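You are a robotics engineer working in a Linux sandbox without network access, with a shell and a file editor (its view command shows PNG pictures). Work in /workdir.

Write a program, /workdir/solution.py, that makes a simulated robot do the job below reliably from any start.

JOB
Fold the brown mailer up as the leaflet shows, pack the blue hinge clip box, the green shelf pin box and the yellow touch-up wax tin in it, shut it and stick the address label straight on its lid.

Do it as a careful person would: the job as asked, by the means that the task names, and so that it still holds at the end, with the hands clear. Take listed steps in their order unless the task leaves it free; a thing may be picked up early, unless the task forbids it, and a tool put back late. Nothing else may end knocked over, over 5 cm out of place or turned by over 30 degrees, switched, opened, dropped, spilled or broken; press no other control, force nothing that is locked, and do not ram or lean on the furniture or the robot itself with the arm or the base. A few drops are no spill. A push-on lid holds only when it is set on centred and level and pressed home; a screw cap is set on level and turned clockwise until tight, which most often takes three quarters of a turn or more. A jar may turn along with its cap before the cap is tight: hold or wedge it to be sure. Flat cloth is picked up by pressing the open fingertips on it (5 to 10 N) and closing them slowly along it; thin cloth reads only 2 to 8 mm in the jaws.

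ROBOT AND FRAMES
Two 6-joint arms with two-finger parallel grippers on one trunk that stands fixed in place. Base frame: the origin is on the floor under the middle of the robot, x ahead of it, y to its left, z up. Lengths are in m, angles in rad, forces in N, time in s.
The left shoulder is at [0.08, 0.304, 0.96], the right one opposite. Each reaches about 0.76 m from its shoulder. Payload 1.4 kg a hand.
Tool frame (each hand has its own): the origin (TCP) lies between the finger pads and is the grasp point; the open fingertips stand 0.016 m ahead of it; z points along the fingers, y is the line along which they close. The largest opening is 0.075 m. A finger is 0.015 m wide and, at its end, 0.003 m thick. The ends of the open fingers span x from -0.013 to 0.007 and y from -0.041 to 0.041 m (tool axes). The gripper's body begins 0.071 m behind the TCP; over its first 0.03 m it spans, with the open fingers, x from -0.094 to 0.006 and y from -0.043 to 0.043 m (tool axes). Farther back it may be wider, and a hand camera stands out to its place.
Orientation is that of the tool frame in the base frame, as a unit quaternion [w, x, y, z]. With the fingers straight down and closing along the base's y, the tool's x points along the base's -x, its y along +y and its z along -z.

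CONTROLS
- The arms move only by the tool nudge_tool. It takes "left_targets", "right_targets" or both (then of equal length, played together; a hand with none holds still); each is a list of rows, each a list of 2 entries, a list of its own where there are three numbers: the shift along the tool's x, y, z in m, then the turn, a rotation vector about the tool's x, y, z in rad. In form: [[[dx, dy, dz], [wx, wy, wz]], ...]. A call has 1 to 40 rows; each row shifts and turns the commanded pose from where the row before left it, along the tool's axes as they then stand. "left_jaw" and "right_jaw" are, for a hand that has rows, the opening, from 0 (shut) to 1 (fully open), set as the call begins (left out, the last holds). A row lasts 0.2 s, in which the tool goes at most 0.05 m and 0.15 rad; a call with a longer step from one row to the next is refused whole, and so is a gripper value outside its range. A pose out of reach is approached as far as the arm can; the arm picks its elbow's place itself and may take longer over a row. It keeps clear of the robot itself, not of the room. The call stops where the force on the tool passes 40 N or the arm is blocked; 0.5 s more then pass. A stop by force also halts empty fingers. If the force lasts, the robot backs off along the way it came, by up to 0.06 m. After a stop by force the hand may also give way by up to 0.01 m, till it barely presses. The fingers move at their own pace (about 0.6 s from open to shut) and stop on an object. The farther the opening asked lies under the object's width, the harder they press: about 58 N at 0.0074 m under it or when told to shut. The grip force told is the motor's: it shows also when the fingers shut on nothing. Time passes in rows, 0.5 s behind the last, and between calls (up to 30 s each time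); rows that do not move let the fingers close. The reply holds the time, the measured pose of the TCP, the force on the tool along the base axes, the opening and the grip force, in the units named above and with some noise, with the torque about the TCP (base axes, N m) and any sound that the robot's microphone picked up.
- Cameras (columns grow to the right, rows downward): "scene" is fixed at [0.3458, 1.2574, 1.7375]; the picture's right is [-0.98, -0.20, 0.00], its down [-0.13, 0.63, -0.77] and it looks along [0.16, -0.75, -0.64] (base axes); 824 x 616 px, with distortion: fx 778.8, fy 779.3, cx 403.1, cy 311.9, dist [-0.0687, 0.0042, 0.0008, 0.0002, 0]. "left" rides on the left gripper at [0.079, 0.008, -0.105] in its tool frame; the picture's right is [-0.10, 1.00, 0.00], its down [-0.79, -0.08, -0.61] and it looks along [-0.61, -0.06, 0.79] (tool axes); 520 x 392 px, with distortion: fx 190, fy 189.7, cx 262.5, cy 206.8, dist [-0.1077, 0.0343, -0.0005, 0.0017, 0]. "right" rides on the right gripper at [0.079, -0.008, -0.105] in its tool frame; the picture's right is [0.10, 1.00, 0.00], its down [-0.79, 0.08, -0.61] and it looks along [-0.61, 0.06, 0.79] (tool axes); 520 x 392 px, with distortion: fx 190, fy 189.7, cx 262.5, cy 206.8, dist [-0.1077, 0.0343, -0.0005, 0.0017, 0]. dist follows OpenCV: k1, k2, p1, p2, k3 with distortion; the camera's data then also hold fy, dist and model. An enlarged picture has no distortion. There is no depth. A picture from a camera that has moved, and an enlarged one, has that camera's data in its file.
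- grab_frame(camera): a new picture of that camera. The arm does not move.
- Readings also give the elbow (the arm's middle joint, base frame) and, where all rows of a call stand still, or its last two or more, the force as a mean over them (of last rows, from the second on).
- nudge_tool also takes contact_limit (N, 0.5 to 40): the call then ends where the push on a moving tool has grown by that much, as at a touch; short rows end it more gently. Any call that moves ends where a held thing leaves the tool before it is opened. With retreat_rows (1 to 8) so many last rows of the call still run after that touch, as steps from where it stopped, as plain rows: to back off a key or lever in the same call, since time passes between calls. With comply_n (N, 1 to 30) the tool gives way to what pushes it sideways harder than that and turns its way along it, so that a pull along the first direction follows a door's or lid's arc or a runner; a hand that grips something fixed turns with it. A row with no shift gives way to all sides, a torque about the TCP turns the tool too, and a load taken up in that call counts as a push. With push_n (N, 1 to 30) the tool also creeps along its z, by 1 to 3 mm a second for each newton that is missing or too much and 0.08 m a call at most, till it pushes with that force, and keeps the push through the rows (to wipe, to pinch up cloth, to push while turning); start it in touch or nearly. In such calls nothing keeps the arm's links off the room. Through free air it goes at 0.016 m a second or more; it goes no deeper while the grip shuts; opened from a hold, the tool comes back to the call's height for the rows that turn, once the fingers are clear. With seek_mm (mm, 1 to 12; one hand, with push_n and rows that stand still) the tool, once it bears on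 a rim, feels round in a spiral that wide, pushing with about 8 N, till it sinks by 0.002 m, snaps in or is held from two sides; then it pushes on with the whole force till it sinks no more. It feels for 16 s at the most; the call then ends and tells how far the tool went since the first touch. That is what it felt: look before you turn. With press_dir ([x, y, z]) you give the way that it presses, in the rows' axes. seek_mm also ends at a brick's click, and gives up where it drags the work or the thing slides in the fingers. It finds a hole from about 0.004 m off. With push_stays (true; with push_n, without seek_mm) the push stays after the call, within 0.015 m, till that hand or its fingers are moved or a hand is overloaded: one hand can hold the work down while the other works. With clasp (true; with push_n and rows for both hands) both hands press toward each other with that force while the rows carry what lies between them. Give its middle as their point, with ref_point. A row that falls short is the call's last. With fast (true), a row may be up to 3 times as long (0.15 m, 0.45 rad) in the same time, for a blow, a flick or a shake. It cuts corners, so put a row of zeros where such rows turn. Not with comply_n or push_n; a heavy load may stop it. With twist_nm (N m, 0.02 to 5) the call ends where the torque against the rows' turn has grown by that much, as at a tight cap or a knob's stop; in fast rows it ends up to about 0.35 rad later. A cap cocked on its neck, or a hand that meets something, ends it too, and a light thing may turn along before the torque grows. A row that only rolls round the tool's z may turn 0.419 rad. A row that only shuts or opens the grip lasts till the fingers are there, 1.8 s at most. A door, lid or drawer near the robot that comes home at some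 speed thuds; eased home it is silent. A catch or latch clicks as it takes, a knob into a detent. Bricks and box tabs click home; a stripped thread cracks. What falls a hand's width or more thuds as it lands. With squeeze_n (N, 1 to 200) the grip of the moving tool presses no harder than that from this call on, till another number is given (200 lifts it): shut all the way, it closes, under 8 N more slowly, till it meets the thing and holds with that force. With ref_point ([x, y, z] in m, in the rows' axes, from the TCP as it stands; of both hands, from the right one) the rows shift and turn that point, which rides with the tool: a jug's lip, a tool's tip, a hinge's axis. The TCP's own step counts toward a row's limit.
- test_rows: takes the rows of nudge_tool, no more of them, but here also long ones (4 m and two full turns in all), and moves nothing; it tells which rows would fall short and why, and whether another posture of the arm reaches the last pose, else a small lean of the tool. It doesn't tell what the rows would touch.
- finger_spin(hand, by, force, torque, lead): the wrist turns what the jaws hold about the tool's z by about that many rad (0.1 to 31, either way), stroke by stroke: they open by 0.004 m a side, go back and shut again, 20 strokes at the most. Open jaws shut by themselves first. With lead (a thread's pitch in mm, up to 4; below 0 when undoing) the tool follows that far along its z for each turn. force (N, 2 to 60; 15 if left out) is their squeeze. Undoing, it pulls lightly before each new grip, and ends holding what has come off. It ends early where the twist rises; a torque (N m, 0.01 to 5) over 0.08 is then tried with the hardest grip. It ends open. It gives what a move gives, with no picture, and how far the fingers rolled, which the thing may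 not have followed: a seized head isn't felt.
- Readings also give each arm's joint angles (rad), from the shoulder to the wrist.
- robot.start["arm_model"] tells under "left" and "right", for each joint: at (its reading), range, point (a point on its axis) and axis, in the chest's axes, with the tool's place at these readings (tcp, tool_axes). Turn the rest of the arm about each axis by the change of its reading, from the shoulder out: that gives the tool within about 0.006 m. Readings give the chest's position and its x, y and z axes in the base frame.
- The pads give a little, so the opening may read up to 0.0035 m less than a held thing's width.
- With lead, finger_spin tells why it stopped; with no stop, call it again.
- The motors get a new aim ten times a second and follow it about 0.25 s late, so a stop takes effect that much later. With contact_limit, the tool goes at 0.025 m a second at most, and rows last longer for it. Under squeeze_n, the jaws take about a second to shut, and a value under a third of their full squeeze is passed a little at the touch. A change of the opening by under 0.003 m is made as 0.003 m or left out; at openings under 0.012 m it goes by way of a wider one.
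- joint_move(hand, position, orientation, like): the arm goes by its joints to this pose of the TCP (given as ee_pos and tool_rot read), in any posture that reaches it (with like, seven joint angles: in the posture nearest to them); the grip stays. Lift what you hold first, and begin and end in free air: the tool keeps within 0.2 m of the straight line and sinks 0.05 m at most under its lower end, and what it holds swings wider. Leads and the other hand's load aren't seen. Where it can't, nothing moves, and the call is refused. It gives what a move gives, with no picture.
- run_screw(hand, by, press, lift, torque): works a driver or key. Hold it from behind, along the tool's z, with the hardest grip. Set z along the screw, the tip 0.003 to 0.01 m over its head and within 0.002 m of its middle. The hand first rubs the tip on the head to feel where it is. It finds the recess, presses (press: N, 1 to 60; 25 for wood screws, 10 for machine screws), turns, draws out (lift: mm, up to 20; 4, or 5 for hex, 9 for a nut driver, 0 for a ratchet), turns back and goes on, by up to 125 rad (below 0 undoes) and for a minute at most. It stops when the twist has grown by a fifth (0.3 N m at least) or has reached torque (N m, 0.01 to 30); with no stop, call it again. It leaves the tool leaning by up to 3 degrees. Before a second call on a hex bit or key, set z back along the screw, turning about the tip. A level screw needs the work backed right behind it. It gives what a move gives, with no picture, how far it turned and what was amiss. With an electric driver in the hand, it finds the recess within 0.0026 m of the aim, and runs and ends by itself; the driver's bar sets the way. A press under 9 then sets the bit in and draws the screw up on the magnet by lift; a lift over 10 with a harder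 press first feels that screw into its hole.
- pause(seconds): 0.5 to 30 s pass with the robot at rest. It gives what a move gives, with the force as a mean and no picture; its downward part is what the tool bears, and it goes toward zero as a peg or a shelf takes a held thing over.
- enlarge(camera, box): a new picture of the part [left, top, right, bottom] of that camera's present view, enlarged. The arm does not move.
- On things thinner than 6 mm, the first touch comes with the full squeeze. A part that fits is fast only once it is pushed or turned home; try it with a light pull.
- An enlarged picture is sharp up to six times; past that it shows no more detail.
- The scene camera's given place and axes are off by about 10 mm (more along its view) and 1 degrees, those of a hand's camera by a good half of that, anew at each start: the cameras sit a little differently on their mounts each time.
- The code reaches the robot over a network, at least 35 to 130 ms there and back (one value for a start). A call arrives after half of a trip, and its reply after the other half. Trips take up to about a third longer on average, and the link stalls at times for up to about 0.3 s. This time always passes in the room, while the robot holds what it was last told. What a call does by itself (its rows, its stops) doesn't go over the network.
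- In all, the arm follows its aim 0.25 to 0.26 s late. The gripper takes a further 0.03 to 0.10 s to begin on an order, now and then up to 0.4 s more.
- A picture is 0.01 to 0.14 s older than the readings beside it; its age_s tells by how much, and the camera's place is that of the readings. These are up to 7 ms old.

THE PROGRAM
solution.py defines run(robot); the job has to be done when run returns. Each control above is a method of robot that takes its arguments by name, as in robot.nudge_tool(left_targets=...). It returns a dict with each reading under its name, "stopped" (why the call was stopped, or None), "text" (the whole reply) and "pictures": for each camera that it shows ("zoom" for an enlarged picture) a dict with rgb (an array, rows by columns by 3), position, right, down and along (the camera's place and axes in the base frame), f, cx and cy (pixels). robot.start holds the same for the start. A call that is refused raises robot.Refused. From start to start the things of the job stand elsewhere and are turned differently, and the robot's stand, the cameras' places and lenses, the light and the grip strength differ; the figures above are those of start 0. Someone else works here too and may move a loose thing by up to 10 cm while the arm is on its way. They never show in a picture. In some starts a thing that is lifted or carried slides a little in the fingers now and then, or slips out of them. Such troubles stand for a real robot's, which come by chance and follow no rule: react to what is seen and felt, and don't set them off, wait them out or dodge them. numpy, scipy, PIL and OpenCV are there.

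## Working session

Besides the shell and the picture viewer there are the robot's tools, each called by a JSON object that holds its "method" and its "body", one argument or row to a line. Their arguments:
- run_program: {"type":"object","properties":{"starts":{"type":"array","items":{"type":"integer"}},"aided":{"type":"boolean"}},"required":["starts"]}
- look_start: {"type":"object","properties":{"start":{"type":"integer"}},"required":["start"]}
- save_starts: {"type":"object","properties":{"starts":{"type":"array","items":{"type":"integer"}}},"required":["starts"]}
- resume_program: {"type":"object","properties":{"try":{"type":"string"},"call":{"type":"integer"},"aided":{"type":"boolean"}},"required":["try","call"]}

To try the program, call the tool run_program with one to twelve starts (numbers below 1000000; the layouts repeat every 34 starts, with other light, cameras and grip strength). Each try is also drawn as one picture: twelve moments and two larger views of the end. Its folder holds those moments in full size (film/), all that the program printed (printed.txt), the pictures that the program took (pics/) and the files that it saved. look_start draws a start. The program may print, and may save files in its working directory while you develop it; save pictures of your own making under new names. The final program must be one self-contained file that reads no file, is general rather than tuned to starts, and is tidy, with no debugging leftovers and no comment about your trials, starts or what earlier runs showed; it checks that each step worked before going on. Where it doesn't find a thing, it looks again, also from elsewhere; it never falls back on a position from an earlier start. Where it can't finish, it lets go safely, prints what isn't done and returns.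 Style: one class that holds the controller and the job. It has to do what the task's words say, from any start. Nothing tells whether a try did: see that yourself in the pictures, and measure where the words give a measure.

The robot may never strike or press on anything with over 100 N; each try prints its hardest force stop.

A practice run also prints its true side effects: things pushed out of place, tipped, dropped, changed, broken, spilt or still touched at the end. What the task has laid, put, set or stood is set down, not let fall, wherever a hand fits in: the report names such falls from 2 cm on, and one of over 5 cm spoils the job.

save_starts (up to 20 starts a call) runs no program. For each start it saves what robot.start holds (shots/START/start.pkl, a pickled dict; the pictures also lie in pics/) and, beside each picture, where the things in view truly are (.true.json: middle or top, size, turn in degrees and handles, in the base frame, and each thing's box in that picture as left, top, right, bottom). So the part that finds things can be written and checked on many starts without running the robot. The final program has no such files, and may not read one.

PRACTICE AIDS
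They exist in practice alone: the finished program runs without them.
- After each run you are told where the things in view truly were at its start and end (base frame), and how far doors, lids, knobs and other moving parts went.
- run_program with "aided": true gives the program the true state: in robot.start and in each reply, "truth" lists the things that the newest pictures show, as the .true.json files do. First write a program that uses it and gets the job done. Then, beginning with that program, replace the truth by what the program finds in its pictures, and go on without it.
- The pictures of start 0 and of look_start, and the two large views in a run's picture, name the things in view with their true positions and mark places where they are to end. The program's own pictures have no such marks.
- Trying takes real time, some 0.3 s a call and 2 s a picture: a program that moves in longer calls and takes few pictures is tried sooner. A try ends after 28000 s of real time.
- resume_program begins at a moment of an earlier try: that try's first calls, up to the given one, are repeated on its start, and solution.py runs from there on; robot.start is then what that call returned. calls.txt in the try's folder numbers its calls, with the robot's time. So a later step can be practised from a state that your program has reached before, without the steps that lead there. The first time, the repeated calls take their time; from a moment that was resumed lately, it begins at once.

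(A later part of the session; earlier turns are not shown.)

{"method": "run_program", "body": {
  "starts": [21,9,14],
  "aided": true
}}

```text
start 21: the program ran to its end; ended at 495 s after 270 calls; force stops 1, the hardest at 40 N; side effects: sp box is still touched; picture: runs/080_start21/film.png
truly, at the start (base frame, m): brown mailer middle [0.324, -0.024, 0.741], turned -124.0 degrees; blue hinge clip box middle [0.302, 0.427, 0.749], turned 74.0 degrees; brown mailer inside top [0.328, -0.026, 0.743], turned -124.0 degrees; green shelf pin box middle [0.47, 0.329, 0.748], turned -39.0 degrees; yellow touch-up wax tin middle [0.341, 0.206, 0.748], turned 45.0 degrees; address label middle [0.37, -0.344, 0.815], turned -74.0 degrees; brown mailer left inner wall middle [0.432, 0.136, 0.741], turned to 0.0 degrees (shut 90.0, open 0.0); brown mailer left front ear middle [0.321, 0.121, 0.741], turned to -0.0 degrees (shut 90.0, open 0.0); brown mailer left wall top middle [0.414, 0.109, 0.741], turned to 0.0 degrees (shut 90.0, open 0.0); brown mailer right outer wall middle [0.253, -0.131, 0.741], turned to -0.0 degrees (shut 90.0, open 0.0); brown mailer right front ear middle [0.188, -0.077, 0.741], turned to -0.0 degrees (shut 90.0, open 0.0); brown mailer right wall top middle [0.235, -0.158, 0.741], turned to 0.0 degrees (shut 90.0, open 0.0); brown mailer left outer wall middle [0.395, 0.082, 0.741], turned to -0.0 degrees (shut 90.0, open 0.0); brown mailer front wall middle [0.254, 0.023, 0.741], turned to 0.0 degrees (shut 90.0, open 0.0); brown mailer right back ear middle [0.327, -0.17, 0.741], turned to 0.0 degrees (shut 90.0, open 0.0); brown mailer right inner wall middle [0.217, -0.185, 0.741], turned to 0.0 degrees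 (shut 90.0, open 0.0)
truly, at the end (base frame, m): brown mailer middle [0.416, 0.123, 0.741], turned -90.0 degrees; blue hinge clip box middle [0.302, 0.427, 0.749], turned 74.0 degrees; brown mailer inside top [0.42, 0.123, 0.743], turned -90.0 degrees; green shelf pin box middle [0.503, 0.397, 0.748], turned -78.0 degrees; yellow touch-up wax tin middle [0.394, 0.397, 0.748], turned 79.0 degrees; address label middle [0.37, -0.344, 0.815], turned -74.0 degrees; brown mailer left front ear middle [0.384, 0.218, 0.771], turned to 88.8 degrees (shut 90.0, open 0.0); brown mailer left back ear middle [0.448, 0.219, 0.771], turned to 86.6 degrees (shut 90.0, open 0.0); brown mailer front wall middle [0.359, 0.123, 0.771], turned to 87.5 degrees (shut 90.0, open 0.0); brown mailer left outer wall middle [0.416, 0.251, 0.742], turned to 0.2 degrees (shut 90.0, open 0.0); brown mailer back wall middle [0.473, 0.123, 0.771], turned to 87.5 degrees (shut 90.0, open 0.0); brown mailer left wall top middle [0.416, 0.284, 0.742], turned to 0.5 degrees (shut 90.0, open 0.0); brown mailer right lid wing middle [0.478, 0.015, 0.855], turned to -1.1 degrees (shut 90.0, open 0.0); brown mailer lid middle [0.477, 0.123, 0.854], turned to -0.5 degrees (shut 90.0, open 0.0); brown mailer left lid wing middle [0.489, 0.228, 0.854], turned to -32.9 degrees (shut 90.0, open 0.0); brown mailer left inner wall middle [0.416, 0.316, 0.742], turned to -0.0 degrees (shut 90.0, open 0.0)
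truly, parts that move: brown mailer left inner wall turns from 90 (shut) to 0 (open) degrees: 0 at the start, 0 to 0 on the way, -0 at the end; brown mailer left front ear turns from 90 (shut) to 0 (open) degrees: -0 at the start, -35.9 to 172 on the way, 88.8 at the end; brown mailer left wall top turns from 90 (shut) to 0 (open) degrees: 0 at the start, 0 to 0.5 on the way, 0.5 at the end; brown mailer right outer wall turns from 90 (shut) to 0 (open) degrees: -0 at the start, -0 to 2.5 on the way, 0 at the end; brown mailer right front ear turns from 90 (shut) to 0 (open) degrees: -0 at the start, -35.8 to 2.3 on the way, -17.7 at the end; brown mailer right wall top turns from 90 (shut) to 0 (open) degrees: 0 at the start, 0 to 1.1 on the way, -0 at the end; brown mailer left outer wall turns from 90 (shut) to 0 (open) degrees: -0 at the start, -0 to 0.5 on the way, 0.2 at the end; brown mailer front wall turns from 90 (shut) to 0 (open) degrees: 0 at the start, 0 to 148.6 on the way, 87.5 at the end
FAIL 270 Unfinished('the right back ear does not stay in')

start 9: the program ran to its end; ended at 602 s after 325 calls; force stops 1, the hardest at 40 N; side effects: sp box is still touched; picture: runs/080_start9/film.png
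truly, at the start (base frame, m): brown mailer middle [0.447, 0.055, 0.741], turned 44.0 degrees; blue hinge clip box middle [0.353, 0.416, 0.749], turned -25.0 degrees; brown mailer inside top [0.445, 0.057, 0.743], turned 44.0 degrees; green shelf pin box middle [0.508, 0.307, 0.748], turned -73.0 degrees; yellow touch-up wax tin middle [0.391, 0.588, 0.748], turned -90.0 degrees; address label middle [0.508, -0.137, 0.815], turned -121.0 degrees; brown mailer tuck flap middle [0.274, 0.232, 0.741], turned to -0.0 degrees (shut 90.0, open 0.0); brown mailer lid middle [0.33, 0.175, 0.741], turned to -0.0 degrees (shut 90.0, open 0.0); brown mailer right lid wing middle [0.407, 0.251, 0.741], turned to 0.0 degrees (shut 90.0, open 0.0); brown mailer left lid wing middle [0.252, 0.1, 0.741], turned to 0.0 degrees (shut 90.0, open 0.0); brown mailer back wall middle [0.388, 0.115, 0.741], turned to -0.0 degrees (shut 90.0, open 0.0); brown mailer right back ear middle [0.474, 0.198, 0.741], turned to 0.0 degrees (shut 90.0, open 0.0); brown mailer left back ear middle [0.304, 0.031, 0.741], turned to 0.0 degrees (shut 90.0, open 0.0); brown mailer left inner wall middle [0.309, -0.08, 0.741], turned to 0.0 degrees (shut 90.0, open 0.0); label feeder middle [0.545, -0.159, 0.777], turned -121.0 degrees; brown mailer left front ear middle [0.42, -0.089, 0.741], turned to -0.0 degrees (shut 90.0, open 0.0)
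truly, at the end (base frame, m): brown mailer middle [0.412, 0.123, 0.741], turned -81.0 degrees; blue hinge clip box middle [0.492, 0.537, 0.749], turned 29.0 degrees; brown mailer inside top [0.416, 0.124, 0.743], turned -81.0 degrees; green shelf pin box middle [0.593, 0.423, 0.748], turned -78.0 degrees; yellow touch-up wax tin middle [0.391, 0.588, 0.748], turned -90.0 degrees; address label middle [0.508, -0.137, 0.815], turned -121.0 degrees; brown mailer front wall middle [0.356, 0.114, 0.771], turned to 87.8 degrees (shut 90.0, open 0.0); brown mailer right outer wall middle [0.431, -0.003, 0.742], turned to 0.0 degrees (shut 90.0, open 0.0); brown mailer right front ear middle [0.368, -0.004, 0.769], turned to -14.1 degrees (shut 90.0, open 0.0); brown mailer back wall middle [0.479, 0.134, 0.768], turned to 65.3 degrees (shut 90.0, open 0.0); brown mailer right back ear middle [0.501, 0.017, 0.765], turned to -11.2 degrees (shut 90.0, open 0.0); brown mailer right wall top middle [0.436, -0.036, 0.742], turned to 0.2 degrees (shut 90.0, open 0.0); brown mailer right inner wall middle [0.441, -0.068, 0.742], turned to 0.1 degrees (shut 90.0, open 0.0); brown mailer lid middle [0.514, 0.139, 0.844], turned to -0.3 degrees (shut 90.0, open 0.0); brown mailer left front ear middle [0.335, 0.232, 0.77], turned to -7.4 degrees (shut 90.0, open 0.0); brown mailer right lid wing middle [0.53, 0.032, 0.845], turned to 0.1 degrees (shut 90.0, open 0.0)
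truly, parts that move: brown mailer tuck flap turns from 90 (shut) to 0 (open) degrees: -0 at the start, -0 to 0.1 on the way, 0.1 at the end; brown mailer lid turns from 90 (shut) to 0 (open) degrees: -0 at the start, -8.9 to 14 on the way, -0.3 at the end; brown mailer right lid wing turns from 90 (shut) to 0 (open) degrees: 0 at the start, 0 to 0.1 on the way, 0.1 at the end; brown mailer left lid wing turns from 90 (shut) to 0 (open) degrees: 0 at the start, -67 to 0.1 on the way, -32.9 at the end; brown mailer back wall turns from 90 (shut) to 0 (open) degrees: -0 at the start, -0 to 147 on the way, 65.3 at the end; brown mailer right back ear turns from 90 (shut) to 0 (open) degrees: 0 at the start, -13.5 to 0.1 on the way, -11.2 at the end; brown mailer left back ear turns from 90 (shut) to 0 (open) degrees: 0 at the start, -29.5 to 159.1 on the way, 89.7 at the end; brown mailer left inner wall turns from 90 (shut) to 0 (open) degrees: 0 at the start, 0 to 0 on the way, -0 at the end
FAIL 325 Unfinished('the left back ear does not stay in')

start 14: the program ran to its end; ended at 1047 s after 600 calls; force stops 1, the hardest at 40 N; side effects: none; picture: runs/080_start14/film.png
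truly, at the start (base frame, m): brown mailer middle [0.446, 0.123, 0.741], turned -95.0 degrees; blue hinge clip box middle [0.427, 0.548, 0.749], turned 131.0 degrees; brown mailer inside top [0.45, 0.123, 0.743], turned -95.0 degrees; green shelf pin box middle [0.539, 0.379, 0.748], turned -59.0 degrees; yellow touch-up wax tin middle [0.693, 0.381, 0.748], turned 156.0 degrees; address label middle [0.41, -0.239, 0.815], turned -106.0 degrees; brown mailer left front ear middle [0.373, 0.249, 0.741], turned to -0.0 degrees (shut 90.0, open 0.0); brown mailer right front ear middle [0.352, 0.012, 0.741], turned to -0.0 degrees (shut 90.0, open 0.0); brown mailer left wall top middle [0.46, 0.283, 0.741], turned to 0.0 degrees (shut 90.0, open 0.0); brown mailer left inner wall middle [0.462, 0.316, 0.741], turned to 0.0 degrees (shut 90.0, open 0.0); brown mailer left outer wall middle [0.457, 0.251, 0.741], turned to -0.0 degrees (shut 90.0, open 0.0); brown mailer front wall middle [0.361, 0.131, 0.741], turned to 0.0 degrees (shut 90.0, open 0.0); brown mailer right outer wall middle [0.434, -0.004, 0.741], turned to -0.0 degrees (shut 90.0, open 0.0); brown mailer right wall top middle [0.431, -0.037, 0.741], turned to 0.0 degrees (shut 90.0, open 0.0); brown mailer right inner wall middle [0.429, -0.069, 0.741], turned to 0.0 degrees (shut 90.0, open 0.0); brown mailer left back ear middle [0.539, 0.235, 0.741], turned to 0.0 degrees (shut 90.0, open 0.0)
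truly, at the end (base frame, m): brown mailer middle [0.451, 0.018, 0.741], turned -87.0 degrees; blue hinge clip box middle [0.455, -0.02, 0.752], turned -178.0 degrees; brown mailer inside top [0.455, 0.018, 0.743], turned -87.0 degrees; green shelf pin box middle [0.476, 0.048, 0.751], turned -87.0 degrees; yellow touch-up wax tin middle [0.43, 0.047, 0.751], turned 153.0 degrees; address label middle [0.41, -0.239, 0.815], turned -106.0 degrees; brown mailer right lid wing middle [0.488, -0.066, 0.854], turned to 92.2 degrees (shut 90.0, open 0.0); brown mailer left lid wing middle [0.478, 0.105, 0.855], turned to 93.9 degrees (shut 90.0, open 0.0); label feeder middle [0.451, -0.251, 0.777], turned -106.0 degrees; brown mailer left wall top middle [0.445, 0.113, 0.801], turned to 81.5 degrees (shut 90.0, open 0.0); brown mailer right wall top middle [0.456, -0.077, 0.801], turned to 80.6 degrees (shut 90.0, open 0.0); brown mailer left outer wall middle [0.445, 0.116, 0.771], turned to 89.6 degrees (shut 90.0, open 0.0); brown mailer right outer wall middle [0.456, -0.08, 0.771], turned to 89.6 degrees (shut 90.0, open 0.0); brown mailer left inner wall middle [0.445, 0.109, 0.773], turned to 97.7 degrees (shut 90.0, open 0.0); brown mailer right inner wall middle [0.456, -0.073, 0.773], turned to 98.6 degrees (shut 90.0, open 0.0); brown mailer tuck flap middle [0.479, 0.02, 0.919], turned to 63.8 degrees (shut 90.0, open 0.0)
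truly, parts that move: brown mailer left front ear turns from 90 (shut) to 0 (open) degrees: -0 at the start, -31.5 to 172 on the way, 89.5 at the end; brown mailer right front ear turns from 90 (shut) to 0 (open) degrees: -0 at the start, -31.1 to 172 on the way, 89.5 at the end; brown mailer left wall top turns from 90 (shut) to 0 (open) degrees: 0 at the start, 0 to 91.8 on the way, 81.5 at the end; brown mailer left inner wall turns from 90 (shut) to 0 (open) degrees: 0 at the start, -0.1 to 110 on the way, 97.7 at the end; brown mailer left outer wall turns from 90 (shut) to 0 (open) degrees: -0 at the start, -0 to 90.4 on the way, 89.6 at the end; brown mailer front wall turns from 90 (shut) to 0 (open) degrees: 0 at the start, 0 to 147.6 on the way, 89.9 at the end; brown mailer right outer wall turns from 90 (shut) to 0 (open) degrees: -0 at the start, -0 to 90.8 on the way, 89.6 at the end; brown mailer right wall top turns from 90 (shut) to 0 (open) degrees: 0 at the start, 0 to 91 on the way, 80.6 at the end
FAIL 600 Unfinished('the lid is not shut')
```

```bash
cd /workdir; cut -c1-200 runs/080_start21/log.txt | grep -v "off \[" | head -130
```

```text
 23 cal [1.7 1.6 2.1 2.1 2.2 2.4 1.4 1.9 2.1 2.8 2.7 2.3 3.4 3.5]   dbox[-10 1 1]
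 25 label 0.74 [361 -352 815] -74   dbox[-10 1 1]
29 blue true [302 427 749] 74 tilt0 err [4 -2] 1 inbox [-362 -270 9] 18 
29 green true [470 329 748] -39 tilt0 err [-1 -9] 90 inbox [-374 -76 8] 85 
29 yellow true [341 206 748] 45 tilt0 err [2 -6] -61 inbox [-200 -115 8] -11 
 29 leaflet 0.64 [652 344] -94   dbox[-10 1 1]
 29 plan [318 -32 -125] [395 -30 -70] [415 -20 -88] [420 120 -86] [440 -20 -88]   dbox[-10 1 1]
31 green true [470 329 748] -39 tilt0 err [-1 -8] 89 inbox [-374 -76 8] 85 
33 green true [483 257 748] -37 tilt0 err [-3 -7] 89 inbox [-322 -25 8] 87 
36 green true [483 257 748] -37 tilt0 err [-2 -9] -90 inbox [-322 -25 8] 87 
38 green true [483 257 748] -37 tilt0 err [-3 -10] 89 inbox [-322 -25 8] 87 
 40 around l tip[-323 -26 7] err[1 -1 -0] F[0 -0 0] f4  dbox[-10 1 1]
 41 width 0.0629 l tip[-323 -25 7] err[1 -1 -1] F[0 -0 1] f4  dbox[-10 1 1]
47 green true [503 397 748] -78 tilt0 err [1 -7] 89 inbox [-449 -87 8] 46 
50 yellow true [341 206 748] 45 tilt0 err [-3 -7] -46 inbox [-200 -115 8] -11 
52 yellow true [341 206 748] 45 tilt0 err [-4 -7] -52 inbox [-200 -115 8] -11 
 55 around l tip[-201 -113 7] err[1 -2 -1] F[0 -0 1] f3  dbox[-10 1 1]
 56 width 0.0465 l tip[-200 -114 6] err[1 -3 -2] F[0 -0 2] f3  dbox[-10 1 1]
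62 yellow true [394 397 748] 79 tilt0 err [-1 -6] -84 inbox [-388 -177 8] 23 
== room call 62 t=76
 65 track 0.63 n633  |  dbox[-10 2 1]
 69 dragged l tip[-102 -21 3] err[-2 -10 -0] F[3 1 -8] f12  dbox[-2 -9 -15]
 69 dragged r tip[102 21 3] err[4 3 0] F[-2 5 -10] f12  dbox[-2 -9 -15]
 72 track 0.60 n663  |  dbox[-8 7 1]
   !! 74 stopped in row 3 (right hand): the force on the tool passed its limit at 40 N (the readings are from after the stop); the commanded pose is now the measured one
 74 dragged l tip[-102 17 3] err[0 0 0] F[-0 0 1] f1  dbox[-6 9 -0]
 74 dragged r tip[102 -17 4] err[0 0 0] F[0 0 0] f1  dbox[-6 9 -0]
 77 track 0.59 n713  |  dbox[-8 8 1]
 81 dragged l tip[-101 16 3] err[-8 -1 0] F[-2 -2 -9] f11  dbox[-4 0 -7]
 81 dragged r tip[101 -16 3] err[-3 -1 0] F[2 6 -9] f11  dbox[-4 0 -7]
 84 track 0.59 n719  |  dbox[-6 8 1]
 87 dragged l tip[-96 27 3] err[1 -5 0] F[-0 -3 -8] f13  dbox[-6 7 -3]
 87 dragged r tip[96 -27 3] err[1 -3 0] F[1 6 -10] f13  dbox[-6 7 -3]
 90 track 0.59 n712  |  dbox[-7 9 1]
 95 track 0.62 n618  |  dbox[-7 8 1]
== dragged call 95 t=117
101 rim [49.8 -0.6] l tip[-126 81 4] err[2 1 0] F[5 -0 -1] f18  dbox[-6 7 1]
102 lifted [37.8 33.1] l tip[-114 81 37] err[-4 1 -3] F[3 -0 1] f19 lbe=40 dbox[-6 7 1]
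103 left l tip[-135 80 45] err[-0 0 -1] F[-0 -0 0] f18 lbe=16 dbox[-6 7 1]
106 track 0.65 n275 bw:-1 lbe:11 |  dbox[-6 10 2]
120 dwelt l tip[-122 67 26] err[-1 6 -0] F[1 -1 -4] f17 bw=100 lbe=-16 lw=-66 lid=14 row=2 dbox[-3 13 -0] tilt1
125 track 0.62 n252 bw:52 lbe:2 | bw=53 lbe=2 lw=-37 row=1 dbox[-8 10 1]
131 settled l tip[-68 27 34] err[2 10 2] F[1 -8 -7] f16 bw=143 lbe=-19 lid=-3 dbox[-8 10 1]
133 dwelt l tip[-68 21 31] err[2 4 -1] F[-0 -10 -11] f17 bw=147 lbe=-31 lid=-10 dbox[-8 10 1]
137 track 0.66 n283 bw:86 lbe:-10 | bw=87 lbe=-10 lw=-33 lid=-0 rbe=-15 dbox[-8 11 1]
143 track 0.61 n652  |  dbox[-7 9 1]
147 dragged l tip[-129 -28 3] err[-8 3 -0] F[0 5 -10] f13  dbox[-4 7 5]
147 dragged r tip[129 -28 4] err[-1 -4 1] F[-6 1 -11] f13  dbox[-4 7 5]
151 track 0.60 n657  |  dbox[-8 6 1]
157 rim [50.  -0.1] l tip[-126 -78 4] err[2 2 1] F[5 -0 -1] f20 bw=85 dbox[-8 6 1]
158 lifted [36.1 35.4] l tip[-112 -78 39] err[-3 2 -1] F[3 -0 0] f20 lfe=43 dbox[-8 6 1]
159 left l tip[-135 -81 44] err[-1 -1 -1] F[-1 0 2] f19 lfe=17 dbox[-8 6 1]
162 track 0.59 n249 fw:1 lfe:18 |  dbox[-8 8 2]
   IK 175 left [0.004 0.098] [0.20 0.56 2.40 -0.01 0.91 2.06]
176 dwelt l tip[-123 -63 22] err[-1 -6 -4] F[-1 -1 2] f18 bw=83 fw=93 lfe=-3 dbox[-7 5 3]
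   IK 177 left [0.003 0.059] [0.21 0.54 2.45 -0.10 0.94 2.06]
181 track 0.65 n266 fw:55 lfe:3 | fw=54 lfe=4 dbox[-9 9 1]
183 behind l tip[-51 -105 35] err[-1 -1 -0] F[0 1 -1] f18  dbox[-9 9 1]
185 settled l tip[-51 -19 30] err[-1 -1 0] F[8 9 -13] f18 fw=144 lfe=-21 rfe=-20 dbox[-10 10 1]
187 dwelt l tip[-50 -17 27] err[-0 1 -2] F[6 10 -16] f18 fw=149 lfe=-36 rfe=-36 dbox[-10 10 1]
191 track 0.62 n257 fw:89 lfe:-15 | fw=89 lfe=-15 rfe=-18 dbox[-8 7 1]
== walls call 191 t=322
201 deep l tip[-78 41 27] err[2 1 1] F[0 -1 -1] f18 bw=86 lbe=120 dbox[-7 7 1]
202 shut 0.0047 l tip[-77 52 28] err[2 1 2] F[1 -0 -0] f18 bw=95 lbe=172 dbox[-7 7 1]
205 track 0.67 n228 lbe:85 bw:85 | bw=87 lbe=87 dbox[-9 10 1]
210 deep l tip[-79 -39 26] err[1 1 0] F[-1 -1 1] f19 fw=82 lfe=129 dbox[-8 12 0]
211 shut 0.0065 l tip[-80 -50 27] err[-0 1 1] F[2 -0 -0] f17 fw=86 lfe=172 dbox[-8 13 -1]
214 track 0.63 n227 lfe:90 fw:85 | lfe=89 dbox[-9 10 1]
221 track 0.63 n633  |  dbox[-9 7 1]
226 slid l tip[-46 -59 36] err[-1 -0 -0] F[-0 -0 1] f3 bw=84 fw=88 dbox[-5 1 -1] tilt2
232 track 0.61 n618  |  dbox[-7 4 1]
239 deep r tip[79 40 25] err[-1 -0 -1] F[2 -1 1] f19 bw=89 rbe=-6 dbox[-7 5 1]
240 shut 0.0029 r tip[75 55 30] err[-5 3 4] F[-0 -0 -0] f18 bw=92 dbox[-7 4 1]
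243 track 0.57 n250 rbe:-12 bw:86 | bw=88 rbe=-11 dbox[-5 9 0]
248 deep r tip[77 43 28] err[-3 3 2] F[3 -2 0] f18 bw=91 rbe=-8 dbox[-6 10 0]
249 shut 0.0031 r tip[75 56 29] err[-4 5 3] F[-0 -1 -0] f19 rbe=-6 dbox[-5 8 -1]
252 track 0.59 n235 rbe:-11 bw:86 | bw=87 rbe=-9 dbox[-7 9 0]
257 deep r tip[78 43 28] err[-2 2 2] F[3 -2 0] f19 bw=92 rw=-2 dbox[-7 9 0]
258 shut 0.0034 r tip[76 56 29] err[-4 5 3] F[-1 -1 -0] f19 rbe=-7 dbox[-7 8 -1]
261 track 0.58 n233 rbe:-10 bw:86 | bw=88 rbe=-9 dbox[-6 10 0]
266 deep r tip[77 43 29] err[-3 2 3] F[3 -2 0] f20 bw=92 dbox[-7 10 0]
267 shut 0.0034 r tip[75 56 30] err[-5 5 4] F[-1 -1 -0] f19  dbox[-6 9 -1]
270 track 0.59 n237 rbe:-10 bw:86 | bw=88 dbox[-6 9 0]
Traceback (most recent call last):
  File "solution.py", line 2254, in attempt
    try: f()
         ~^^
  File "solution.py", line 2178, in work
    self.fold_box()
    ~~~~~~~~~~~~~^^
  File "solution.py", line 2055, in fold_box
    self.fold_ears('right')
    ~~~~~~~~~~~~~~^^^^^^^^^
  File "solution.py", line 1422, in fold_ears
    raise Unfinished(f'the {name} does not stay in')
<run_path>.Unfinished: the right back ear does not stay in
```

```bash
cd /workdir && cut -c1-200 runs/080_start9/log.txt | grep -v "off \[" | sed -n '/== room/,/Traceback/p'
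```

```text
== room call 59 t=77
 62 track 0.62 n635  |  dbox[4 10 1]
 66 dragged l tip[68 74 2] err[4 6 -1] F[-1 2 -8] f10  dbox[-4 -9 4]
 66 dragged r tip[-68 -74 3] err[2 5 0] F[0 3 -8] f10  dbox[-4 -9 4]
 69 track 0.60 n614  |  dbox[2 9 2]
 73 dragged l tip[72 75 2] err[3 8 -1] F[-0 2 -8] f12  dbox[2 5 2]
 73 dragged r tip[-72 -75 4] err[-3 2 1] F[0 4 -7] f12  dbox[2 5 2]
 76 track 0.60 n601  |  dbox[2 10 2]
 79 dragged l tip[34 92 2] err[-3 -1 -1] F[5 -1 -10] f11  dbox[3 5 24]
 79 dragged r tip[-34 -92 4] err[-1 2 1] F[-5 1 -8] f11  dbox[3 5 24]
 82 track 0.60 n617  |  dbox[-1 10 2]
 85 dragged l tip[-5 98 2] err[-2 -3 -1] F[6 2 -8] f15  dbox[8 8 29]
 85 dragged r tip[5 -98 4] err[-4 2 1] F[-5 -1 -7] f15  dbox[8 8 29]
 88 track 0.17 n641  |  dbox[8 8 29]
 92 track 0.61 n485  |  dbox[-6 9 1]
 95 track 0.61 n637  |  dbox[-5 9 1]
 98 dragged l tip[-35 92 2] err[1 -2 -1] F[5 3 -10] f13  dbox[8 15 30]
 98 dragged r tip[35 -92 4] err[-5 0 1] F[-4 -3 -7] f13  dbox[8 15 30]
101 track 0.18 n666  |  dbox[8 15 30]
105 track 0.60 n469  |  dbox[-9 8 1]
108 track 0.62 n624  |  dbox[-7 8 1]
112 dragged l tip[-62 76 2] err[-1 -2 -1] F[4 4 -11] f12  dbox[8 20 29]
112 dragged r tip[62 -76 4] err[-7 -3 1] F[-2 -4 -7] f12  dbox[8 20 29]
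115 track 0.21 n655  |  dbox[8 20 29]
119 track 0.58 n453  |  dbox[-11 4 2]
122 track 0.61 n607  |  dbox[-10 4 2]
124 dragged l tip[-84 53 2] err[-0 1 -1] F[3 4 -11] f13  dbox[-0 8 17]
124 dragged r tip[84 -53 4] err[2 5 1] F[-3 -5 -9] f13  dbox[-0 8 17]
127 track 0.61 n686  |  dbox[-10 -0 2]
129 dragged l tip[-96 35 2] err[-3 5 -1] F[-0 4 -10] f12  dbox[-4 3 9]
129 dragged r tip[96 -35 4] err[0 0 1] F[-2 -4 -9] f12  dbox[-4 3 9]
132 track 0.60 n729  |  dbox[-9 -2 1]
   !! 134 stopped in row 3 (right hand): the force on the tool passed its limit at 40 N (the readings are from after the stop); the commanded pose is now the measured one
134 dragged l tip[-98 25 3] err[0 0 0] F[-0 -0 -0] f5  dbox[-6 2 1]
134 dragged r tip[98 -25 4] err[0 0 0] F[-0 -0 -0] f5  dbox[-6 2 1]
137 track 0.61 n737  |  dbox[-10 -3 1]
141 dragged l tip[-100 26 2] err[-5 5 -1] F[0 2 -8] f11  dbox[-6 -1 4]
141 dragged r tip[100 -26 4] err[-0 1 1] F[-2 -5 -8] f11  dbox[-6 -1 4]
144 track 0.61 n746  |  dbox[-9 -4 1]
149 track 0.62 n620  |  dbox[-10 -5 1]
== dragged call 149 t=225
155 rim [49.8 -0.3] l tip[-126 80 4] err[3 0 0] F[6 0 -1] f18  dbox[-9 -4 1]
156 lifted [36.8 34.1] l tip[-113 80 38] err[-3 0 -3] F[3 -0 0] f18 lbe=42 dbox[-9 -4 1]
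157 left l tip[-135 81 45] err[-1 1 -1] F[0 -0 1] f19 lbe=17 dbox[-9 -4 1]
160 track 0.59 n283 bw:-1 lbe:8 |  dbox[-10 -3 2]
164 rim [48.4 -0.1] l tip[-125 80 4] err[4 -0 0] F[5 0 -2] f19 lbe=13 dbox[-10 -3 2]
165 lifted [25.3 31.3] l tip[-102 80 36] err[7 -0 -4] F[1 0 1] f19 lbe=57 dbox[-10 -3 2]
166 left l tip[-136 80 43] err[-1 -0 -2] F[0 -0 1] f19 lbe=26 dbox[-10 -3 2]
169 track 0.59 n286 bw:-0 lbe:22 |  dbox[-11 -3 2]
183 dwelt l tip[-123 60 24] err[-1 -1 -1] F[0 0 -1] f19 lbe=29 dbox[-8 -2 -0]
188 track 0.58 n266 bw:-0 lbe:18 | lbe=22 dbox[-11 -4 2]
197 dwelt l tip[-123 65 26] err[-1 4 0] F[1 -1 -3] f17 bw=99 lbe=-15 lw=-67 lid=14 row=2 dbox[-8 -2 1] tilt1
202 track 0.58 n281 bw:51 lbe:0 | bw=52 lbe=4 lw=-38 dbox[-11 -5 2]
208 settled l tip[-70 25 33] err[0 7 2] F[2 -7 -6] f18 bw=143 lbe=-20 lid=-2 dbox[-12 -5 2]
210 dwelt l tip[-69 19 31] err[1 2 -1] F[1 -10 -9] f17 bw=147 lbe=-30 lid=-9 dbox[-11 -5 2]
214 track 0.62 n301 bw:86 lbe:-2 | bw=87 lbe=-4 lw=-33 lid=-0 rbe=-14 row=-0 dbox[-11 -4 2]
223 rim [51.2 -0.9] l tip[-128 -80 3] err[1 -0 1] F[6 0 -2] f19  dbox[-11 -4 2]
224 lifted [34.5 37.4] l tip[-111 -80 42] err[-0 -0 1] F[3 0 -1] f20 lfe=48 dbox[-11 -4 2]
225 left l tip[-135 -80 45] err[-0 0 -1] F[-0 0 2] f20 lfe=20 dbox[-11 -4 2]
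228 track 0.61 n260 fw:2 lfe:21 |  dbox[-11 -3 2]
   !! 233 the right forearm leant on something, up to 10 N | stopped in row 4 (right hand): the arm was blocked; the commanded pose is now the measured one
243 dwelt l tip[-124 -64 26] err[-2 -7 -1] F[1 1 -1] f3 bw=84 fw=97 lfe=-3 dbox[4 -2 5] tilt2
249 track 0.64 n275 fw:57 lfe:3 | fw=56 lfe=5 dbox[-9 -3 2]
256 behind l tip[-53 -104 34] err[-3 -2 -2] F[-0 -1 1] f19  dbox[-9 -3 2]
258 settled l tip[-50 -19 30] err[-0 -0 0] F[5 6 -11] f19 fw=143 lfe=-20 rfe=-18 dbox[-9 -2 2]
260 dwelt l tip[-50 -16 27] err[0 2 -2] F[2 7 -13] f18 fw=147 lfe=-30 rfe=-29 dbox[-9 -2 2]
264 track 0.62 n253 fw:87 lfe:-9 | fw=88 lfe=-7 rfe=-14 dbox[-8 -3 2]
== walls call 264 t=472
274 deep l tip[-88 49 26] err[-8 9 0] F[8 -2 -3] f17 bw=92 lbe=96 dbox[-0 2 -3]
275 shut 0.0 l tip[-88 62 26] err[-8 10 -0] F[4 -1 -0] f18 bw=89 lbe=89 dbox[0 -0 -2]
278 track 0.64 n236 lbe:56 bw:85 | bw=87 lbe=55 dbox[-10 -2 3]
283 deep l tip[-91 51 26] err[-11 11 0] F[9 -2 -4] f19 bw=90 lbe=96 dbox[-3 3 -2]
284 shut 0.0 l tip[-88 55 23] err[-8 4 -3] F[4 0 -0] f19 bw=80 lbe=101 dbox[-2 1 -2]
287 track 0.61 n233 lbe:57 bw:73 | bw=75 lbe=58 dbox[-10 -2 2]
294 track 0.64 n624  |  dbox[-11 -5 2]
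299 slid l tip[-47 -58 36] err[-2 1 0] F[0 -0 -1] f4  dbox[-7 -8 2] tilt1
305 track 0.64 n647  |  dbox[-8 -4 2]
312 deep l tip[-77 40 26] err[3 -1 0] F[1 1 -0] f18 bw=68 lbe=134 dbox[-5 0 -2]
313 shut 0.0 l tip[-77 48 26] err[2 -4 -0] F[1 1 -1] f18 lbe=120 dbox[-5 0 -2]
316 track 0.66 n243 lbe:73 bw:62 | lbe=75 dbox[-9 -2 3]
321 deep l tip[-76 37 26] err[3 -4 -0] F[0 3 -1] f18 lbe=159 dbox[-9 -2 3]
322 shut 0.0 l tip[-76 45 27] err[4 -6 1] F[1 1 -0] f18 lbe=139 dbox[-9 -2 3]
325 track 0.64 n228 lbe:87 bw:66 | bw=65 lbe=90 rbe=-11 dbox[-9 -2 3]
Traceback (most recent call last):
```

```bash
cd /workdir && cut -c1-200 runs/080_start14/log.txt | grep -v "off \[" | sed -n '/== walls/,/Traceback/p' | grep -v "true \["; grep '!!' runs/080_start14/log.txt | grep -v heard | cut -c1-200
```

```text
== walls call 166 t=310
173 deep l tip[-79 39 26] err[1 -1 0] F[2 -0 -0] f20 lbe=117 dbox[1 7 -0]
174 shut 0.0053 l tip[-77 50 28] err[3 -2 2] F[1 0 -0] f21 bw=93 lbe=172 dbox[1 7 -0]
177 track 0.67 n234 lbe:87 bw:85 | bw=87 lbe=88 dbox[-3 11 1]
182 deep l tip[-78 -43 27] err[2 -3 1] F[-1 1 0] f20 fw=85 lfe=127 dbox[-3 11 1]
183 shut 0.0075 l tip[-78 -56 27] err[2 -4 1] F[1 0 -0] f18 fw=87 lfe=172 dbox[-2 12 0]
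186 track 0.66 n234 lfe:89 fw:85 | fw=85 lfe=88 dbox[-2 11 1]
194 track 0.66 n645  |  dbox[-2 9 0]
199 slid l tip[-45 -59 36] err[-0 -0 -0] F[0 -0 1] f4 bw=84 fw=88 dbox[4 7 0] tilt2
205 track 0.62 n656  |  dbox[1 8 0]
212 deep r tip[81 42 26] err[1 2 -0] F[2 -1 1] f18 bw=88 rbe=-9 dbox[1 8 0]
213 shut 0.0029 r tip[77 53 29] err[-3 2 3] F[-1 -0 -0] f16 bw=92 rbe=-5 dbox[1 8 0]
216 track 0.60 n260 rbe:-12 bw:86 | bw=87 rbe=-11 dbox[2 11 -0]
221 deep r tip[76 41 28] err[-3 1 2] F[0 -1 0] f18 rbe=121 dbox[1 11 -0]
222 shut 0.0051 r tip[75 54 28] err[-5 2 2] F[-0 -0 0] f19 bw=92 rbe=172 dbox[2 10 -0]
225 track 0.60 n252 rbe:95 bw:86 | bw=87 rbe=95 dbox[2 11 -1]
230 deep r tip[77 -42 27] err[-3 -2 1] F[2 1 1] f18 fw=86 rfe=130 dbox[1 11 -1]
231 shut 0.0079 r tip[77 -54 28] err[-2 -3 2] F[-0 -0 0] f17 rfe=172 dbox[1 12 1]
234 track 0.63 n243 rfe:87 fw:86 | rfe=87 dbox[2 10 -0]
241 track 0.68 n645  |  dbox[0 9 0]
246 slid l tip[-45 -61 35] err[-0 -2 -1] F[0 -0 2] f4 bw=85 fw=88 dbox[3 6 1] tilt2
252 track 0.67 n653  |  dbox[1 7 0]
== ears call 252 t=474
258 rim [59.6  1. ] r tip[202 1 5] err[-0 1 1] F[-9 -0 -3] f21  dbox[1 7 0]
259 lifted [33.7 50. ] r tip[176 2 54] err[6 2 -3] F[-7 -0 -3] f21 riw=38 rwt=17 dbox[1 7 0]
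260 left r tip[209 1 62] err[0 1 -0] F[0 -0 0] f22 riw=16 rwt=4 dbox[1 7 0]
263 around r tip[184 -21 31] err[4 -1 -4] F[-1 0 -1] f20 rwt=6 dbox[1 7 0]
264 shut 0.0046 r tip[186 -21 36] err[3 -1 -3] F[-0 0 0] f20 riw=25 row=8 rwt=11 dbox[1 7 0]
266 dwelt 0.0024 r tip[101 -17 103] err[2 3 4] F[-2 -0 -0] f20 rfe=89 riw=1 row=87 rwt=0 dbox[1 7 0]
271 recog 0.63 n247 row:35 rwt:3 riw:13 | rfe=87 riw=9 row=49 rwt=4 dbox[1 8 -1]
273 over r tip[113 7 65] err[-5 0 6] F[-3 1 -2] f21 rfe=90 riw=14 row=90 rwt=9 dbox[1 8 -1]
275 rolled r tip[73 26 41] err[-3 -0 5] F[-3 1 -3] f21 rfe=98 riw=34 rwt=91 dbox[-1 9 -1]
276 shut 0.0172 30.3 r tip[90 29 40] err[-5 3 10] F[0 1 -2] f20 rbe=92 rfe=90 riw=79 rwt=85 dbox[-1 9 -1]
279 rubbed r tip[88 28 33] err[-11 2 18] F[7 2 -8] f19 rbe=89 riw=81 row=89 dbox[2 9 -1]
280 palm 8 r tip[87 29 30] err[-12 3 17] F[7 2 -11] f19  dbox[2 9 -1]
281 palm 14 r tip[87 28 26] err[-12 2 13] F[8 2 -15] f21  dbox[2 9 -1]
282 palm 19 r tip[86 28 20] err[-13 2 7] F[8 2 -18] f24  dbox[2 9 -1]
283 palm 22 r tip[86 28 19] err[-13 2 6] F[8 2 -20] f26 riw=82 dbox[2 9 -1]
   !! 284 stopped in row 10 (right hand): the held thing left the tool; the commanded pose is now the measured one
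290 recog 0.62 n187 row:53 rwt:52 riw:48 | rfe=87 riw=52 row=65 rwt=48 dbox[-3 8 -1]
292 over r tip[108 4 65] err[-10 -3 6] F[-1 1 -0] f20 row=57 dbox[-3 8 -1]
294 rolled r tip[72 17 30] err[-4 -9 -6] F[-1 -0 0] f21 rfe=90 riw=68 row=90 rwt=68 dbox[-3 8 -1]
295 shut 0.0088 37.0 r tip[92 21 28] err[-3 -5 -2] F[0 1 -1] f22 riw=109 rwt=71 dbox[-3 8 -1]
   !! 298 heard: click, click
298 rubbed r tip[92 20 19] err[-7 -6 4] F[7 2 -7] f20 riw=99 rwt=81 dbox[-3 8 -1]
303 recog 0.66 n213 row:90 rwt:81 riw:100 | bw=88 dbox[1 6 -1]
311 track 0.70 n627  |  dbox[-0 8 -0]
316 slid l tip[-53 -60 37] err[-8 -1 1] F[1 0 -0] f4 fw=90 dbox[-12 7 2]
322 track 0.71 n605  |  dbox[-1 8 0]
== rside call 322 t=595
328 rim [59.2 -0.1] l tip[-202 1 4] err[1 1 0] F[8 -0 -2] f19  dbox[-1 8 0]
329 lifted [34.9 49. ] l tip[-177 1 53] err[-7 1 -3] F[7 -0 -4] f20 liw=40 lwt=16 dbox[-1 8 0]
330 left l tip[-209 -1 60] err[-0 -1 -1] F[0 0 1] f20 liw=17 lwt=3 dbox[-1 8 0]
333 around l tip[-182 -20 33] err[-2 -0 -1] F[1 0 -1] f18 liw=19 low=2 lwt=5 dbox[-1 8 0]
334 shut 0.0132 l tip[-186 -20 38] err[-2 -0 -1] F[1 0 -0] f19 liw=26 low=8 lwt=9 dbox[-1 8 0]
336 dwelt 0.0024 l tip[-100 -20 103] err[-1 -0 4] F[2 0 -1] f19 liw=7 lwt=1 dbox[-1 8 0]
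341 recog 0.61 n204 low:47 lwt:6 liw:15 | liw=14 low=47 dbox[3 11 1]
343 over l tip[-113 5 62] err[5 -2 3] F[2 1 -1] f19 liw=16 low=88 lwt=4 dbox[3 11 1]
345 rolled l tip[-68 24 37] err[8 -2 1] F[1 -1 -0] f20 lbe=90 lfe=90 liw=36 low=90 lwt=92 dbox[4 11 0]
346 shut 0.0187 28.9 l tip[-84 26 34] err[11 0 4] F[-1 -0 -0] f18 liw=71 dbox[4 11 0]
349 rubbed l tip[-84 26 30] err[15 0 15] F[-8 5 -10] f19 liw=75 low=89 lwt=89 dbox[-0 12 1]
350 palm 8 l tip[-83 28 28] err[16 2 15] F[-8 5 -14] f23  dbox[-0 12 1]
351 palm 14 l tip[-84 24 23] err[15 -2 10] F[-8 4 -17] f26  dbox[-0 12 1]
352 palm 19 l tip[-82 25 22] err[17 -1 9] F[-9 5 -20] f29  dbox[-0 12 1]
353 palm 22 l tip[-81 25 22] err[18 -1 9] F[-9 5 -22] f30 liw=76 dbox[-0 12 1]
358 recog 0.69 n170 low:53 lwt:51 liw:46 | lbe=88 lfe=88 liw=45 low=56 lwt=58 dbox[4 10 1]
360 over l tip[-110 4 63] err[8 -3 4] F[1 1 -1] f18 low=54 lwt=51 dbox[4 10 1]
362 rolled l tip[-69 17 31] err[7 -9 -5] F[0 -1 1] f19 liw=59 low=90 lwt=75 dbox[4 10 1]
363 shut 0.0088 30.3 l tip[-89 21 29] err[6 -5 -1] F[-1 -0 0] f19 liw=110 lwt=70 dbox[4 10 1]
   !! 366 heard: click, click
366 rubbed l tip[-90 21 17] err[9 -5 2] F[-8 3 -8] f19 liw=99 lwt=81 dbox[3 10 1]
371 recog 0.73 n205 low:90 lwt:80 liw:100 | bw=89 dbox[1 8 1]
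377 track 0.74 n547  |  dbox[0 8 0]
== sides call 377 t=691
386 around l tip[-525 19 8] err[-0 0 0] F[0 0 -1] f3  dbox[0 8 0]
387 width 0.0513 l tip[-525 20 7] err[-0 1 -1] F[0 -0 -1] f2  dbox[0 8 0]
391 track 0.76 n599  |  dbox[-0 10 0]
393 track 0.73 n294  |  dbox[-1 8 -0]
401 down l tip[27 6 15] err[-3 -3 -3] F[0 0 0] f3  dbox[-1 8 -0]
402 set l tip[32 12 13] err[-2 -2 0] F[0 0 0] f4  dbox[-1 8 -0]
406 track 0.74 n255  |  dbox[-2 7 0]
406 inside 0.87   dbox[-2 7 0]
417 around l tip[-440 118 7] err[-0 1 -1] F[0 -1 1] f2  dbox[-2 7 0]
418 width 0.0629 l tip[-441 117 7] err[-0 0 -1] F[0 -1 1] f3  dbox[-2 7 0]
422 track 0.76 n555  |  dbox[0 9 0]
424 track 0.66 n253  |  dbox[0 10 -0]
429 down l tip[-24 22 15] err[-0 -3 -2] F[-0 0 0] f2  dbox[0 10 -0]
430 set l tip[-24 40 12] err[-0 -2 -0] F[-0 0 0] f5  dbox[1 11 -0]
434 track 0.72 n236  |  dbox[-2 8 0]
434 inside 0.95   dbox[-2 8 0]
445 around l tip[-352 278 9] err[-1 0 1] F[-0 1 -1] f1  dbox[-3 8 0]
446 width 0.0469 l tip[-353 278 7] err[-2 0 -1] F[0 -1 1] f2  dbox[-3 8 0]
465 around l tip[-357 195 5] err[-1 -1 -3] F[0 -0 1] f3  dbox[-3 8 0]
466 width 0.0469 l tip[-357 192 5] err[-1 -3 -3] F[0 -0 1] f6  dbox[-3 8 0]
470 track 0.75 n609  |  dbox[-1 11 1]
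472 track 0.74 n297  |  dbox[-1 11 -0]
480 down l tip[-27 -19 13] err[-1 -2 -2] F[-0 -1 2] f2  dbox[-1 11 -0]
481 set l tip[-29 -15 8] err[-4 -3 -2] F[-0 -0 2] f4  dbox[-1 11 -0]
485 track 0.74 n258  |  dbox[-3 9 0]
485 inside 0.50   dbox[-3 9 0]
== packed call 485 t=837
488 track 0.74 n542 lw:-19 rw:-1 lid:1 |  dbox[-1 7 0]
495 pinched l tip[-111 66 120] err[-2 1 -0] F[1 0 -1] f14 lw=-18 dbox[-2 8 -1]
496 turned l tip[-86 27 119] err[0 -6 -2] F[-0 1 -0] f14 lw=91 lid=1 dbox[-2 8 -1]
501 settled l tip[-39 52 124] err[3 3 2] F[-0 -2 3] f14 lw=161 lid=-6 dbox[-1 8 -1]
502 dwelt l tip[-39 52 124] err[3 3 2] F[-0 -2 3] f13  dbox[-1 8 -1]
506 track 0.74 n196 lw:95 lid:-2 | lw=96 lid=-1 dbox[1 8 0]
512 track 0.76 n509  |  dbox[-0 8 -0]
519 pinched r tip[110 58 119] err[-1 -2 -1] F[0 0 0] f15 lw=94 dbox[-2 8 -0]
520 turned r tip[86 29 120] err[-1 -7 -1] F[-0 3 -3] f14 lid=1 rw=91 dbox[-2 8 -0]
525 settled r tip[41 50 122] err[-1 1 0] F[-0 0 1] f15 lid=-6 rw=158 dbox[-2 8 -0]
526 dwelt r tip[41 50 122] err[-1 1 0] F[-0 0 1] f15  dbox[-2 8 -0]
530 track 0.75 n234 rw:88 lid:-1 | lid=-2 rw=92 dbox[-4 10 1]
536 track 0.76 n519  |  dbox[-1 7 -0]
== wings call 536 t=936
544 pinched r tip[25 60 200] err[-0 -2 -2] F[-0 0 0] f15 liw=98 tf=9 dbox[-1 8 -0]
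545 turned r tip[31 29 178] err[6 3 1] F[-0 -1 0] f16 tf=77 dbox[-1 8 -0]
547 leant r tip[32 0 177] err[7 4 1] F[0 -3 0] f16 lid=10 tf=63 dbox[-1 8 -0]
548 opened r tip[28 -5 172] err[3 2 5] F[-0 -0 -2] f15 lid=8 dbox[-1 8 -0]
549 push 90 r tip[28 -12 146] err[3 0 -3] F[0 0 -5] f16 lid=11 tf=100 dbox[-1 8 -0]
550 push 115 r tip[46 -18 93] err[21 -13 -40] F[2 -4 2] f16  dbox[-1 8 -0]
554 track 0.73 n223 tf:61 lid:6 | bw=91 lid=-0 tf=64 dbox[-3 5 3]
== flaps call 558 t=987
560 track 0.76 n447 lid:3 |  dbox[1 7 -0]
563 wedged r tip[24 37 167] err[-1 18 20] F[-1 1 -7] f8 tf=108 dbox[1 7 -0]
568 recog 0.77 n461 lid:4 tf:64 | lid=2 tf=64 dbox[-1 8 -0]
571 wedged r tip[24 37 166] err[-1 19 21] F[-1 1 -8] f10 lid=-1 tf=108 dbox[-1 8 -0]
576 recog 0.77 n431 lid:4 tf:65 | lid=2 tf=64 dbox[-1 7 0]
579 wedged r tip[24 36 167] err[-1 17 20] F[-1 1 -8] f8 tf=107 dbox[-1 7 0]
584 recog 0.76 n437 lid:4 tf:64 | tf=64 dbox[-1 7 -0]
587 wedged r tip[24 35 167] err[-1 17 20] F[-1 1 -7] f6 tf=106 dbox[-1 7 -0]
592 recog 0.76 n447 lid:4 tf:65 | tf=64 dbox[-1 7 -0]
595 wedged r tip[25 38 167] err[-0 20 21] F[-1 1 -8] f8 lid=-1 tf=108 dbox[-1 8 -0]
600 recog 0.76 n451 lid:4 tf:64 | lid=2 tf=64 dbox[-1 9 -0]
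Traceback (most recent call last):
```

```bash
cd /workdir && for f in runs/07[0-9]*/log.txt runs/06[5-9]*/log.txt; do if grep -q "wedged" $f; then echo $f; grep -B2 -A1 "wedged" $f | grep -v '!!' | cut -c1-150 | head -9; fi; done; grep -h "push 115\|push 90" runs/07*/log.txt | cut -c1-140; sed -n '/^14[0-9]\|!! 14[0-9]\|^15[0-5]/p' runs/080_start14/log.txt | cut -c1-170; python3 dry2.py front,.415,.135,-77
```

```text
runs/078_start3/log.txt
== flaps call 582 t=949
584 track 0.73 n570 tf:60 lid:5 | riw=91 dbox[-9 -7 1]
587 wedged r tip[26 21 148] err[1 2 2] F[-0 1 -5] bw=91 lid=9 tf=124 dbox[-9 -7 1]
588 moved r tip[25 -0 128] err[0 7 4] F[-1 1 -6] lid=25 tf=129 dbox[-9 -7 1]
--
601 track 0.73 n478 tf:71 lid:19 | lid=16 tf=76 dbox[-8 -7 2]
604 wedged r tip[30 2 127] err[5 2 -5] F[0 1 -3] lid=28 tf=126 dbox[-8 -6 2]
605 moved r tip[30 -10 116] err[5 -2 -8] F[-0 1 -4] lid=38 tf=124 dbox[-7 -6 2]
runs/078_start32/log.txt
== flaps call 488 t=829
490 track 0.76 n558 tf:56 lid:4 | liw=93 dbox[-3 1 1]
493 wedged r tip[28 23 150] err[3 2 3] F[-0 2 -6] lid=10 tf=118 dbox[-3 1 1]
494 moved r tip[28 -3 126] err[3 4 2] F[-0 1 -5] lid=30 tf=123 dbox[-3 1 1]
runs/078_start5/log.txt
== flaps call 653 t=1069
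655 track 0.57 n521 tf:50 lid:19 | liw=97 dbox[3 24 -7]
658 wedged r tip[24 14 139] err[-1 14 7] F[0 1 -4] tf=130 dbox[3 24 -7]
659 moved r tip[42 -20 100] err[17 -12 -24] F[-0 1 -1] lid=-0 riw=97 tf=72 dbox[3 25 -7]
runs/079_start19/log.txt
== flaps call 628 t=1138
630 track 0.75 n520 lid:2 |  dbox[16 11 -2]
633 wedged r tip[25 24 151] err[0 3 3] F[0 1 -4] f6 lid=12 tf=119 dbox[16 11 -2]
634 moved 1.8 r tip[26 0 128] err[1 10 5] F[-0 1 -5] f6 lid=27 tf=126 dbox[16 11 -2]
runs/079_start3/log.txt
567 wedged r tip[29 27 147] err[4 -6 -7] F[-1 1 -5] f4 bw=91 lid=7 tf=125 dbox[-9 -4 2]
573 push 90 r tip[24 -1 164] err[-1 8 15] F[-2 5 -9] lid=5 tf=79 dbox[-10 -6 0]
574 push 115 r tip[24 12 153] err[-1 15 19] F[-0 1 -8] lid=1 tf=105 dbox[-10 -6 0]
479 push 90 r tip[28 -3 163] err[3 6 13] F[-2 4 -9] lid=7 tf=78 dbox[-7 1 0]
480 push 115 r tip[27 9 157] err[2 13 23] F[-1 4 -10] lid=2 tf=96 dbox[-7 1 0]
630 push 90 r tip[30 1 163] err[5 10 13] F[-1 1 -7] lid=5 tf=86 dbox[2 1 -3]
631 push 115 r tip[30 14 153] err[5 17 18] F[1 -2 -6] lid=0 tf=114 dbox[2 1 -3]
644 push 90 r tip[26 11 181] err[1 20 31] F[0 -2 -7] tf=93 dbox[3 22 -9]
645 push 115 r tip[24 18 177] err[-1 21 42] F[-2 6 -12] lid=3 tf=96 dbox[-1 28 -6]
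212 push 115 l tip[-52 -29 52] err[-2 13 6] F[-1 1 0] fw=121 dbox[-2 -7 -0]
251 push 115 l tip[-51 -27 52] err[-1 15 6] F[-1 0 1] fw=122 dbox[-3 -7 -0]
525 push 90 r tip[38 36 206] err[0 0 0] F[-0 0 -0] f2  dbox[-9 5 2] tilt5
526 push 115 r tip[38 36 206] err[0 0 0] F[-0 1 -0] f3  dbox[-9 5 2] tilt5
549 push 90 r tip[35 33 204] err[0 0 0] F[0 0 -0] f1  dbox[-4 1 0] tilt3
550 push 115 r tip[35 33 204] err[0 0 0] F[0 0 -0] f2  dbox[-4 1 0] tilt3
573 push 90 r tip[37 36 207] err[0 0 0] F[-0 0 -0] f3  dbox[-4 6 0] tilt1
574 push 115 r tip[37 36 207] err[0 0 0] F[-0 0 -0] f4  dbox[-4 6 0] tilt1
597 push 90 r tip[36 32 207] err[0 0 0] F[-0 1 -0] f2  dbox[-7 4 1] tilt7
598 push 115 r tip[36 32 207] err[0 0 0] F[-0 1 -0] f2  dbox[-7 4 1] tilt7
589 push 90 r tip[36 -19 137] err[11 -7 -12] F[-2 4 -5] f2 tf=66 dbox[-5 -2 -0] tilt3
590 push 115 r tip[39 -33 86] err[14 -27 -48] F[-0 1 0] f3  dbox[-5 -2 -0] tilt3
596 push 90 r tip[39 36 211] err[0 0 0] F[0 -1 0] f8  dbox[-3 9 1] tilt1
597 push 115 r tip[39 36 211] err[0 0 0] F[0 -1 0] f7  dbox[-3 9 1] tilt1
619 push 90 r tip[26 -8 159] err[1 4 11] F[-2 5 -9] f12 tf=82 dbox[14 8 -3]
620 push 115 r tip[26 7 153] err[1 13 20] F[1 0 -7] f14 lid=0 tf=102 dbox[14 8 -3]
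530 push 90 r tip[33 33 202] err[0 0 0] F[0 -0 0] f1  dbox[-9 -7 -0] tilt4
531 push 115 r tip[33 33 202] err[0 0 0] F[-0 -0 0] f2  dbox[-9 -7 -0] tilt4
555 push 90 r tip[39 -7 153] err[14 5 4] F[-3 5 -9] f4 lid=-1 tf=108 dbox[-5 -2 1] tilt4
556 push 115 r tip[41 -0 134] err[16 6 1] F[-2 6 -10] f9 tf=130 dbox[-5 -2 1] tilt3
526 push 90 r tip[45 -77 62] err[20 -65 -87] F[0 1 5] f4  dbox[-20 -2 3] tilt15
527 push 115 r tip[46 -73 39] err[21 -67 -95] F[3 -3 9] f3  dbox[-20 -2 3] tilt15
551 push 90 r tip[32 -7 157] err[7 5 8] F[-5 9 -11] f15 tf=100 dbox[4 -29 -2]
552 push 115 r tip[36 -5 120] err[11 1 -14] F[1 -3 -3] f15 lw=84 tf=146 dbox[4 -28 -2]
147 dwelt l tip[-125 -62 18] err[-3 -6 -8] F[-0 0 3] f19 bw=85 fw=99 lfe=-10 dbox[-3 9 1]
   !! 149 stopped in row 1 (right hand): the force on the tool passed its limit at 40 N (the readings are from after the stop); the commanded pose is now the measured one
154 track 0.68 n267 fw:57 lfe:2 | fw=57 lfe=3 dbox[-2 9 0]
front,.415,.135,-77
   lift_rim: Lfin/Rfin=17 Lfin/Rpalm=13 Lpalm/Rpalm=22
   overbend<push_front_wall: Lfin/Rpalm=12
   push_front_wall: Lfin/Rpalm=17grep: runs/06[5-9]*/log.txt: No such file or directory
```

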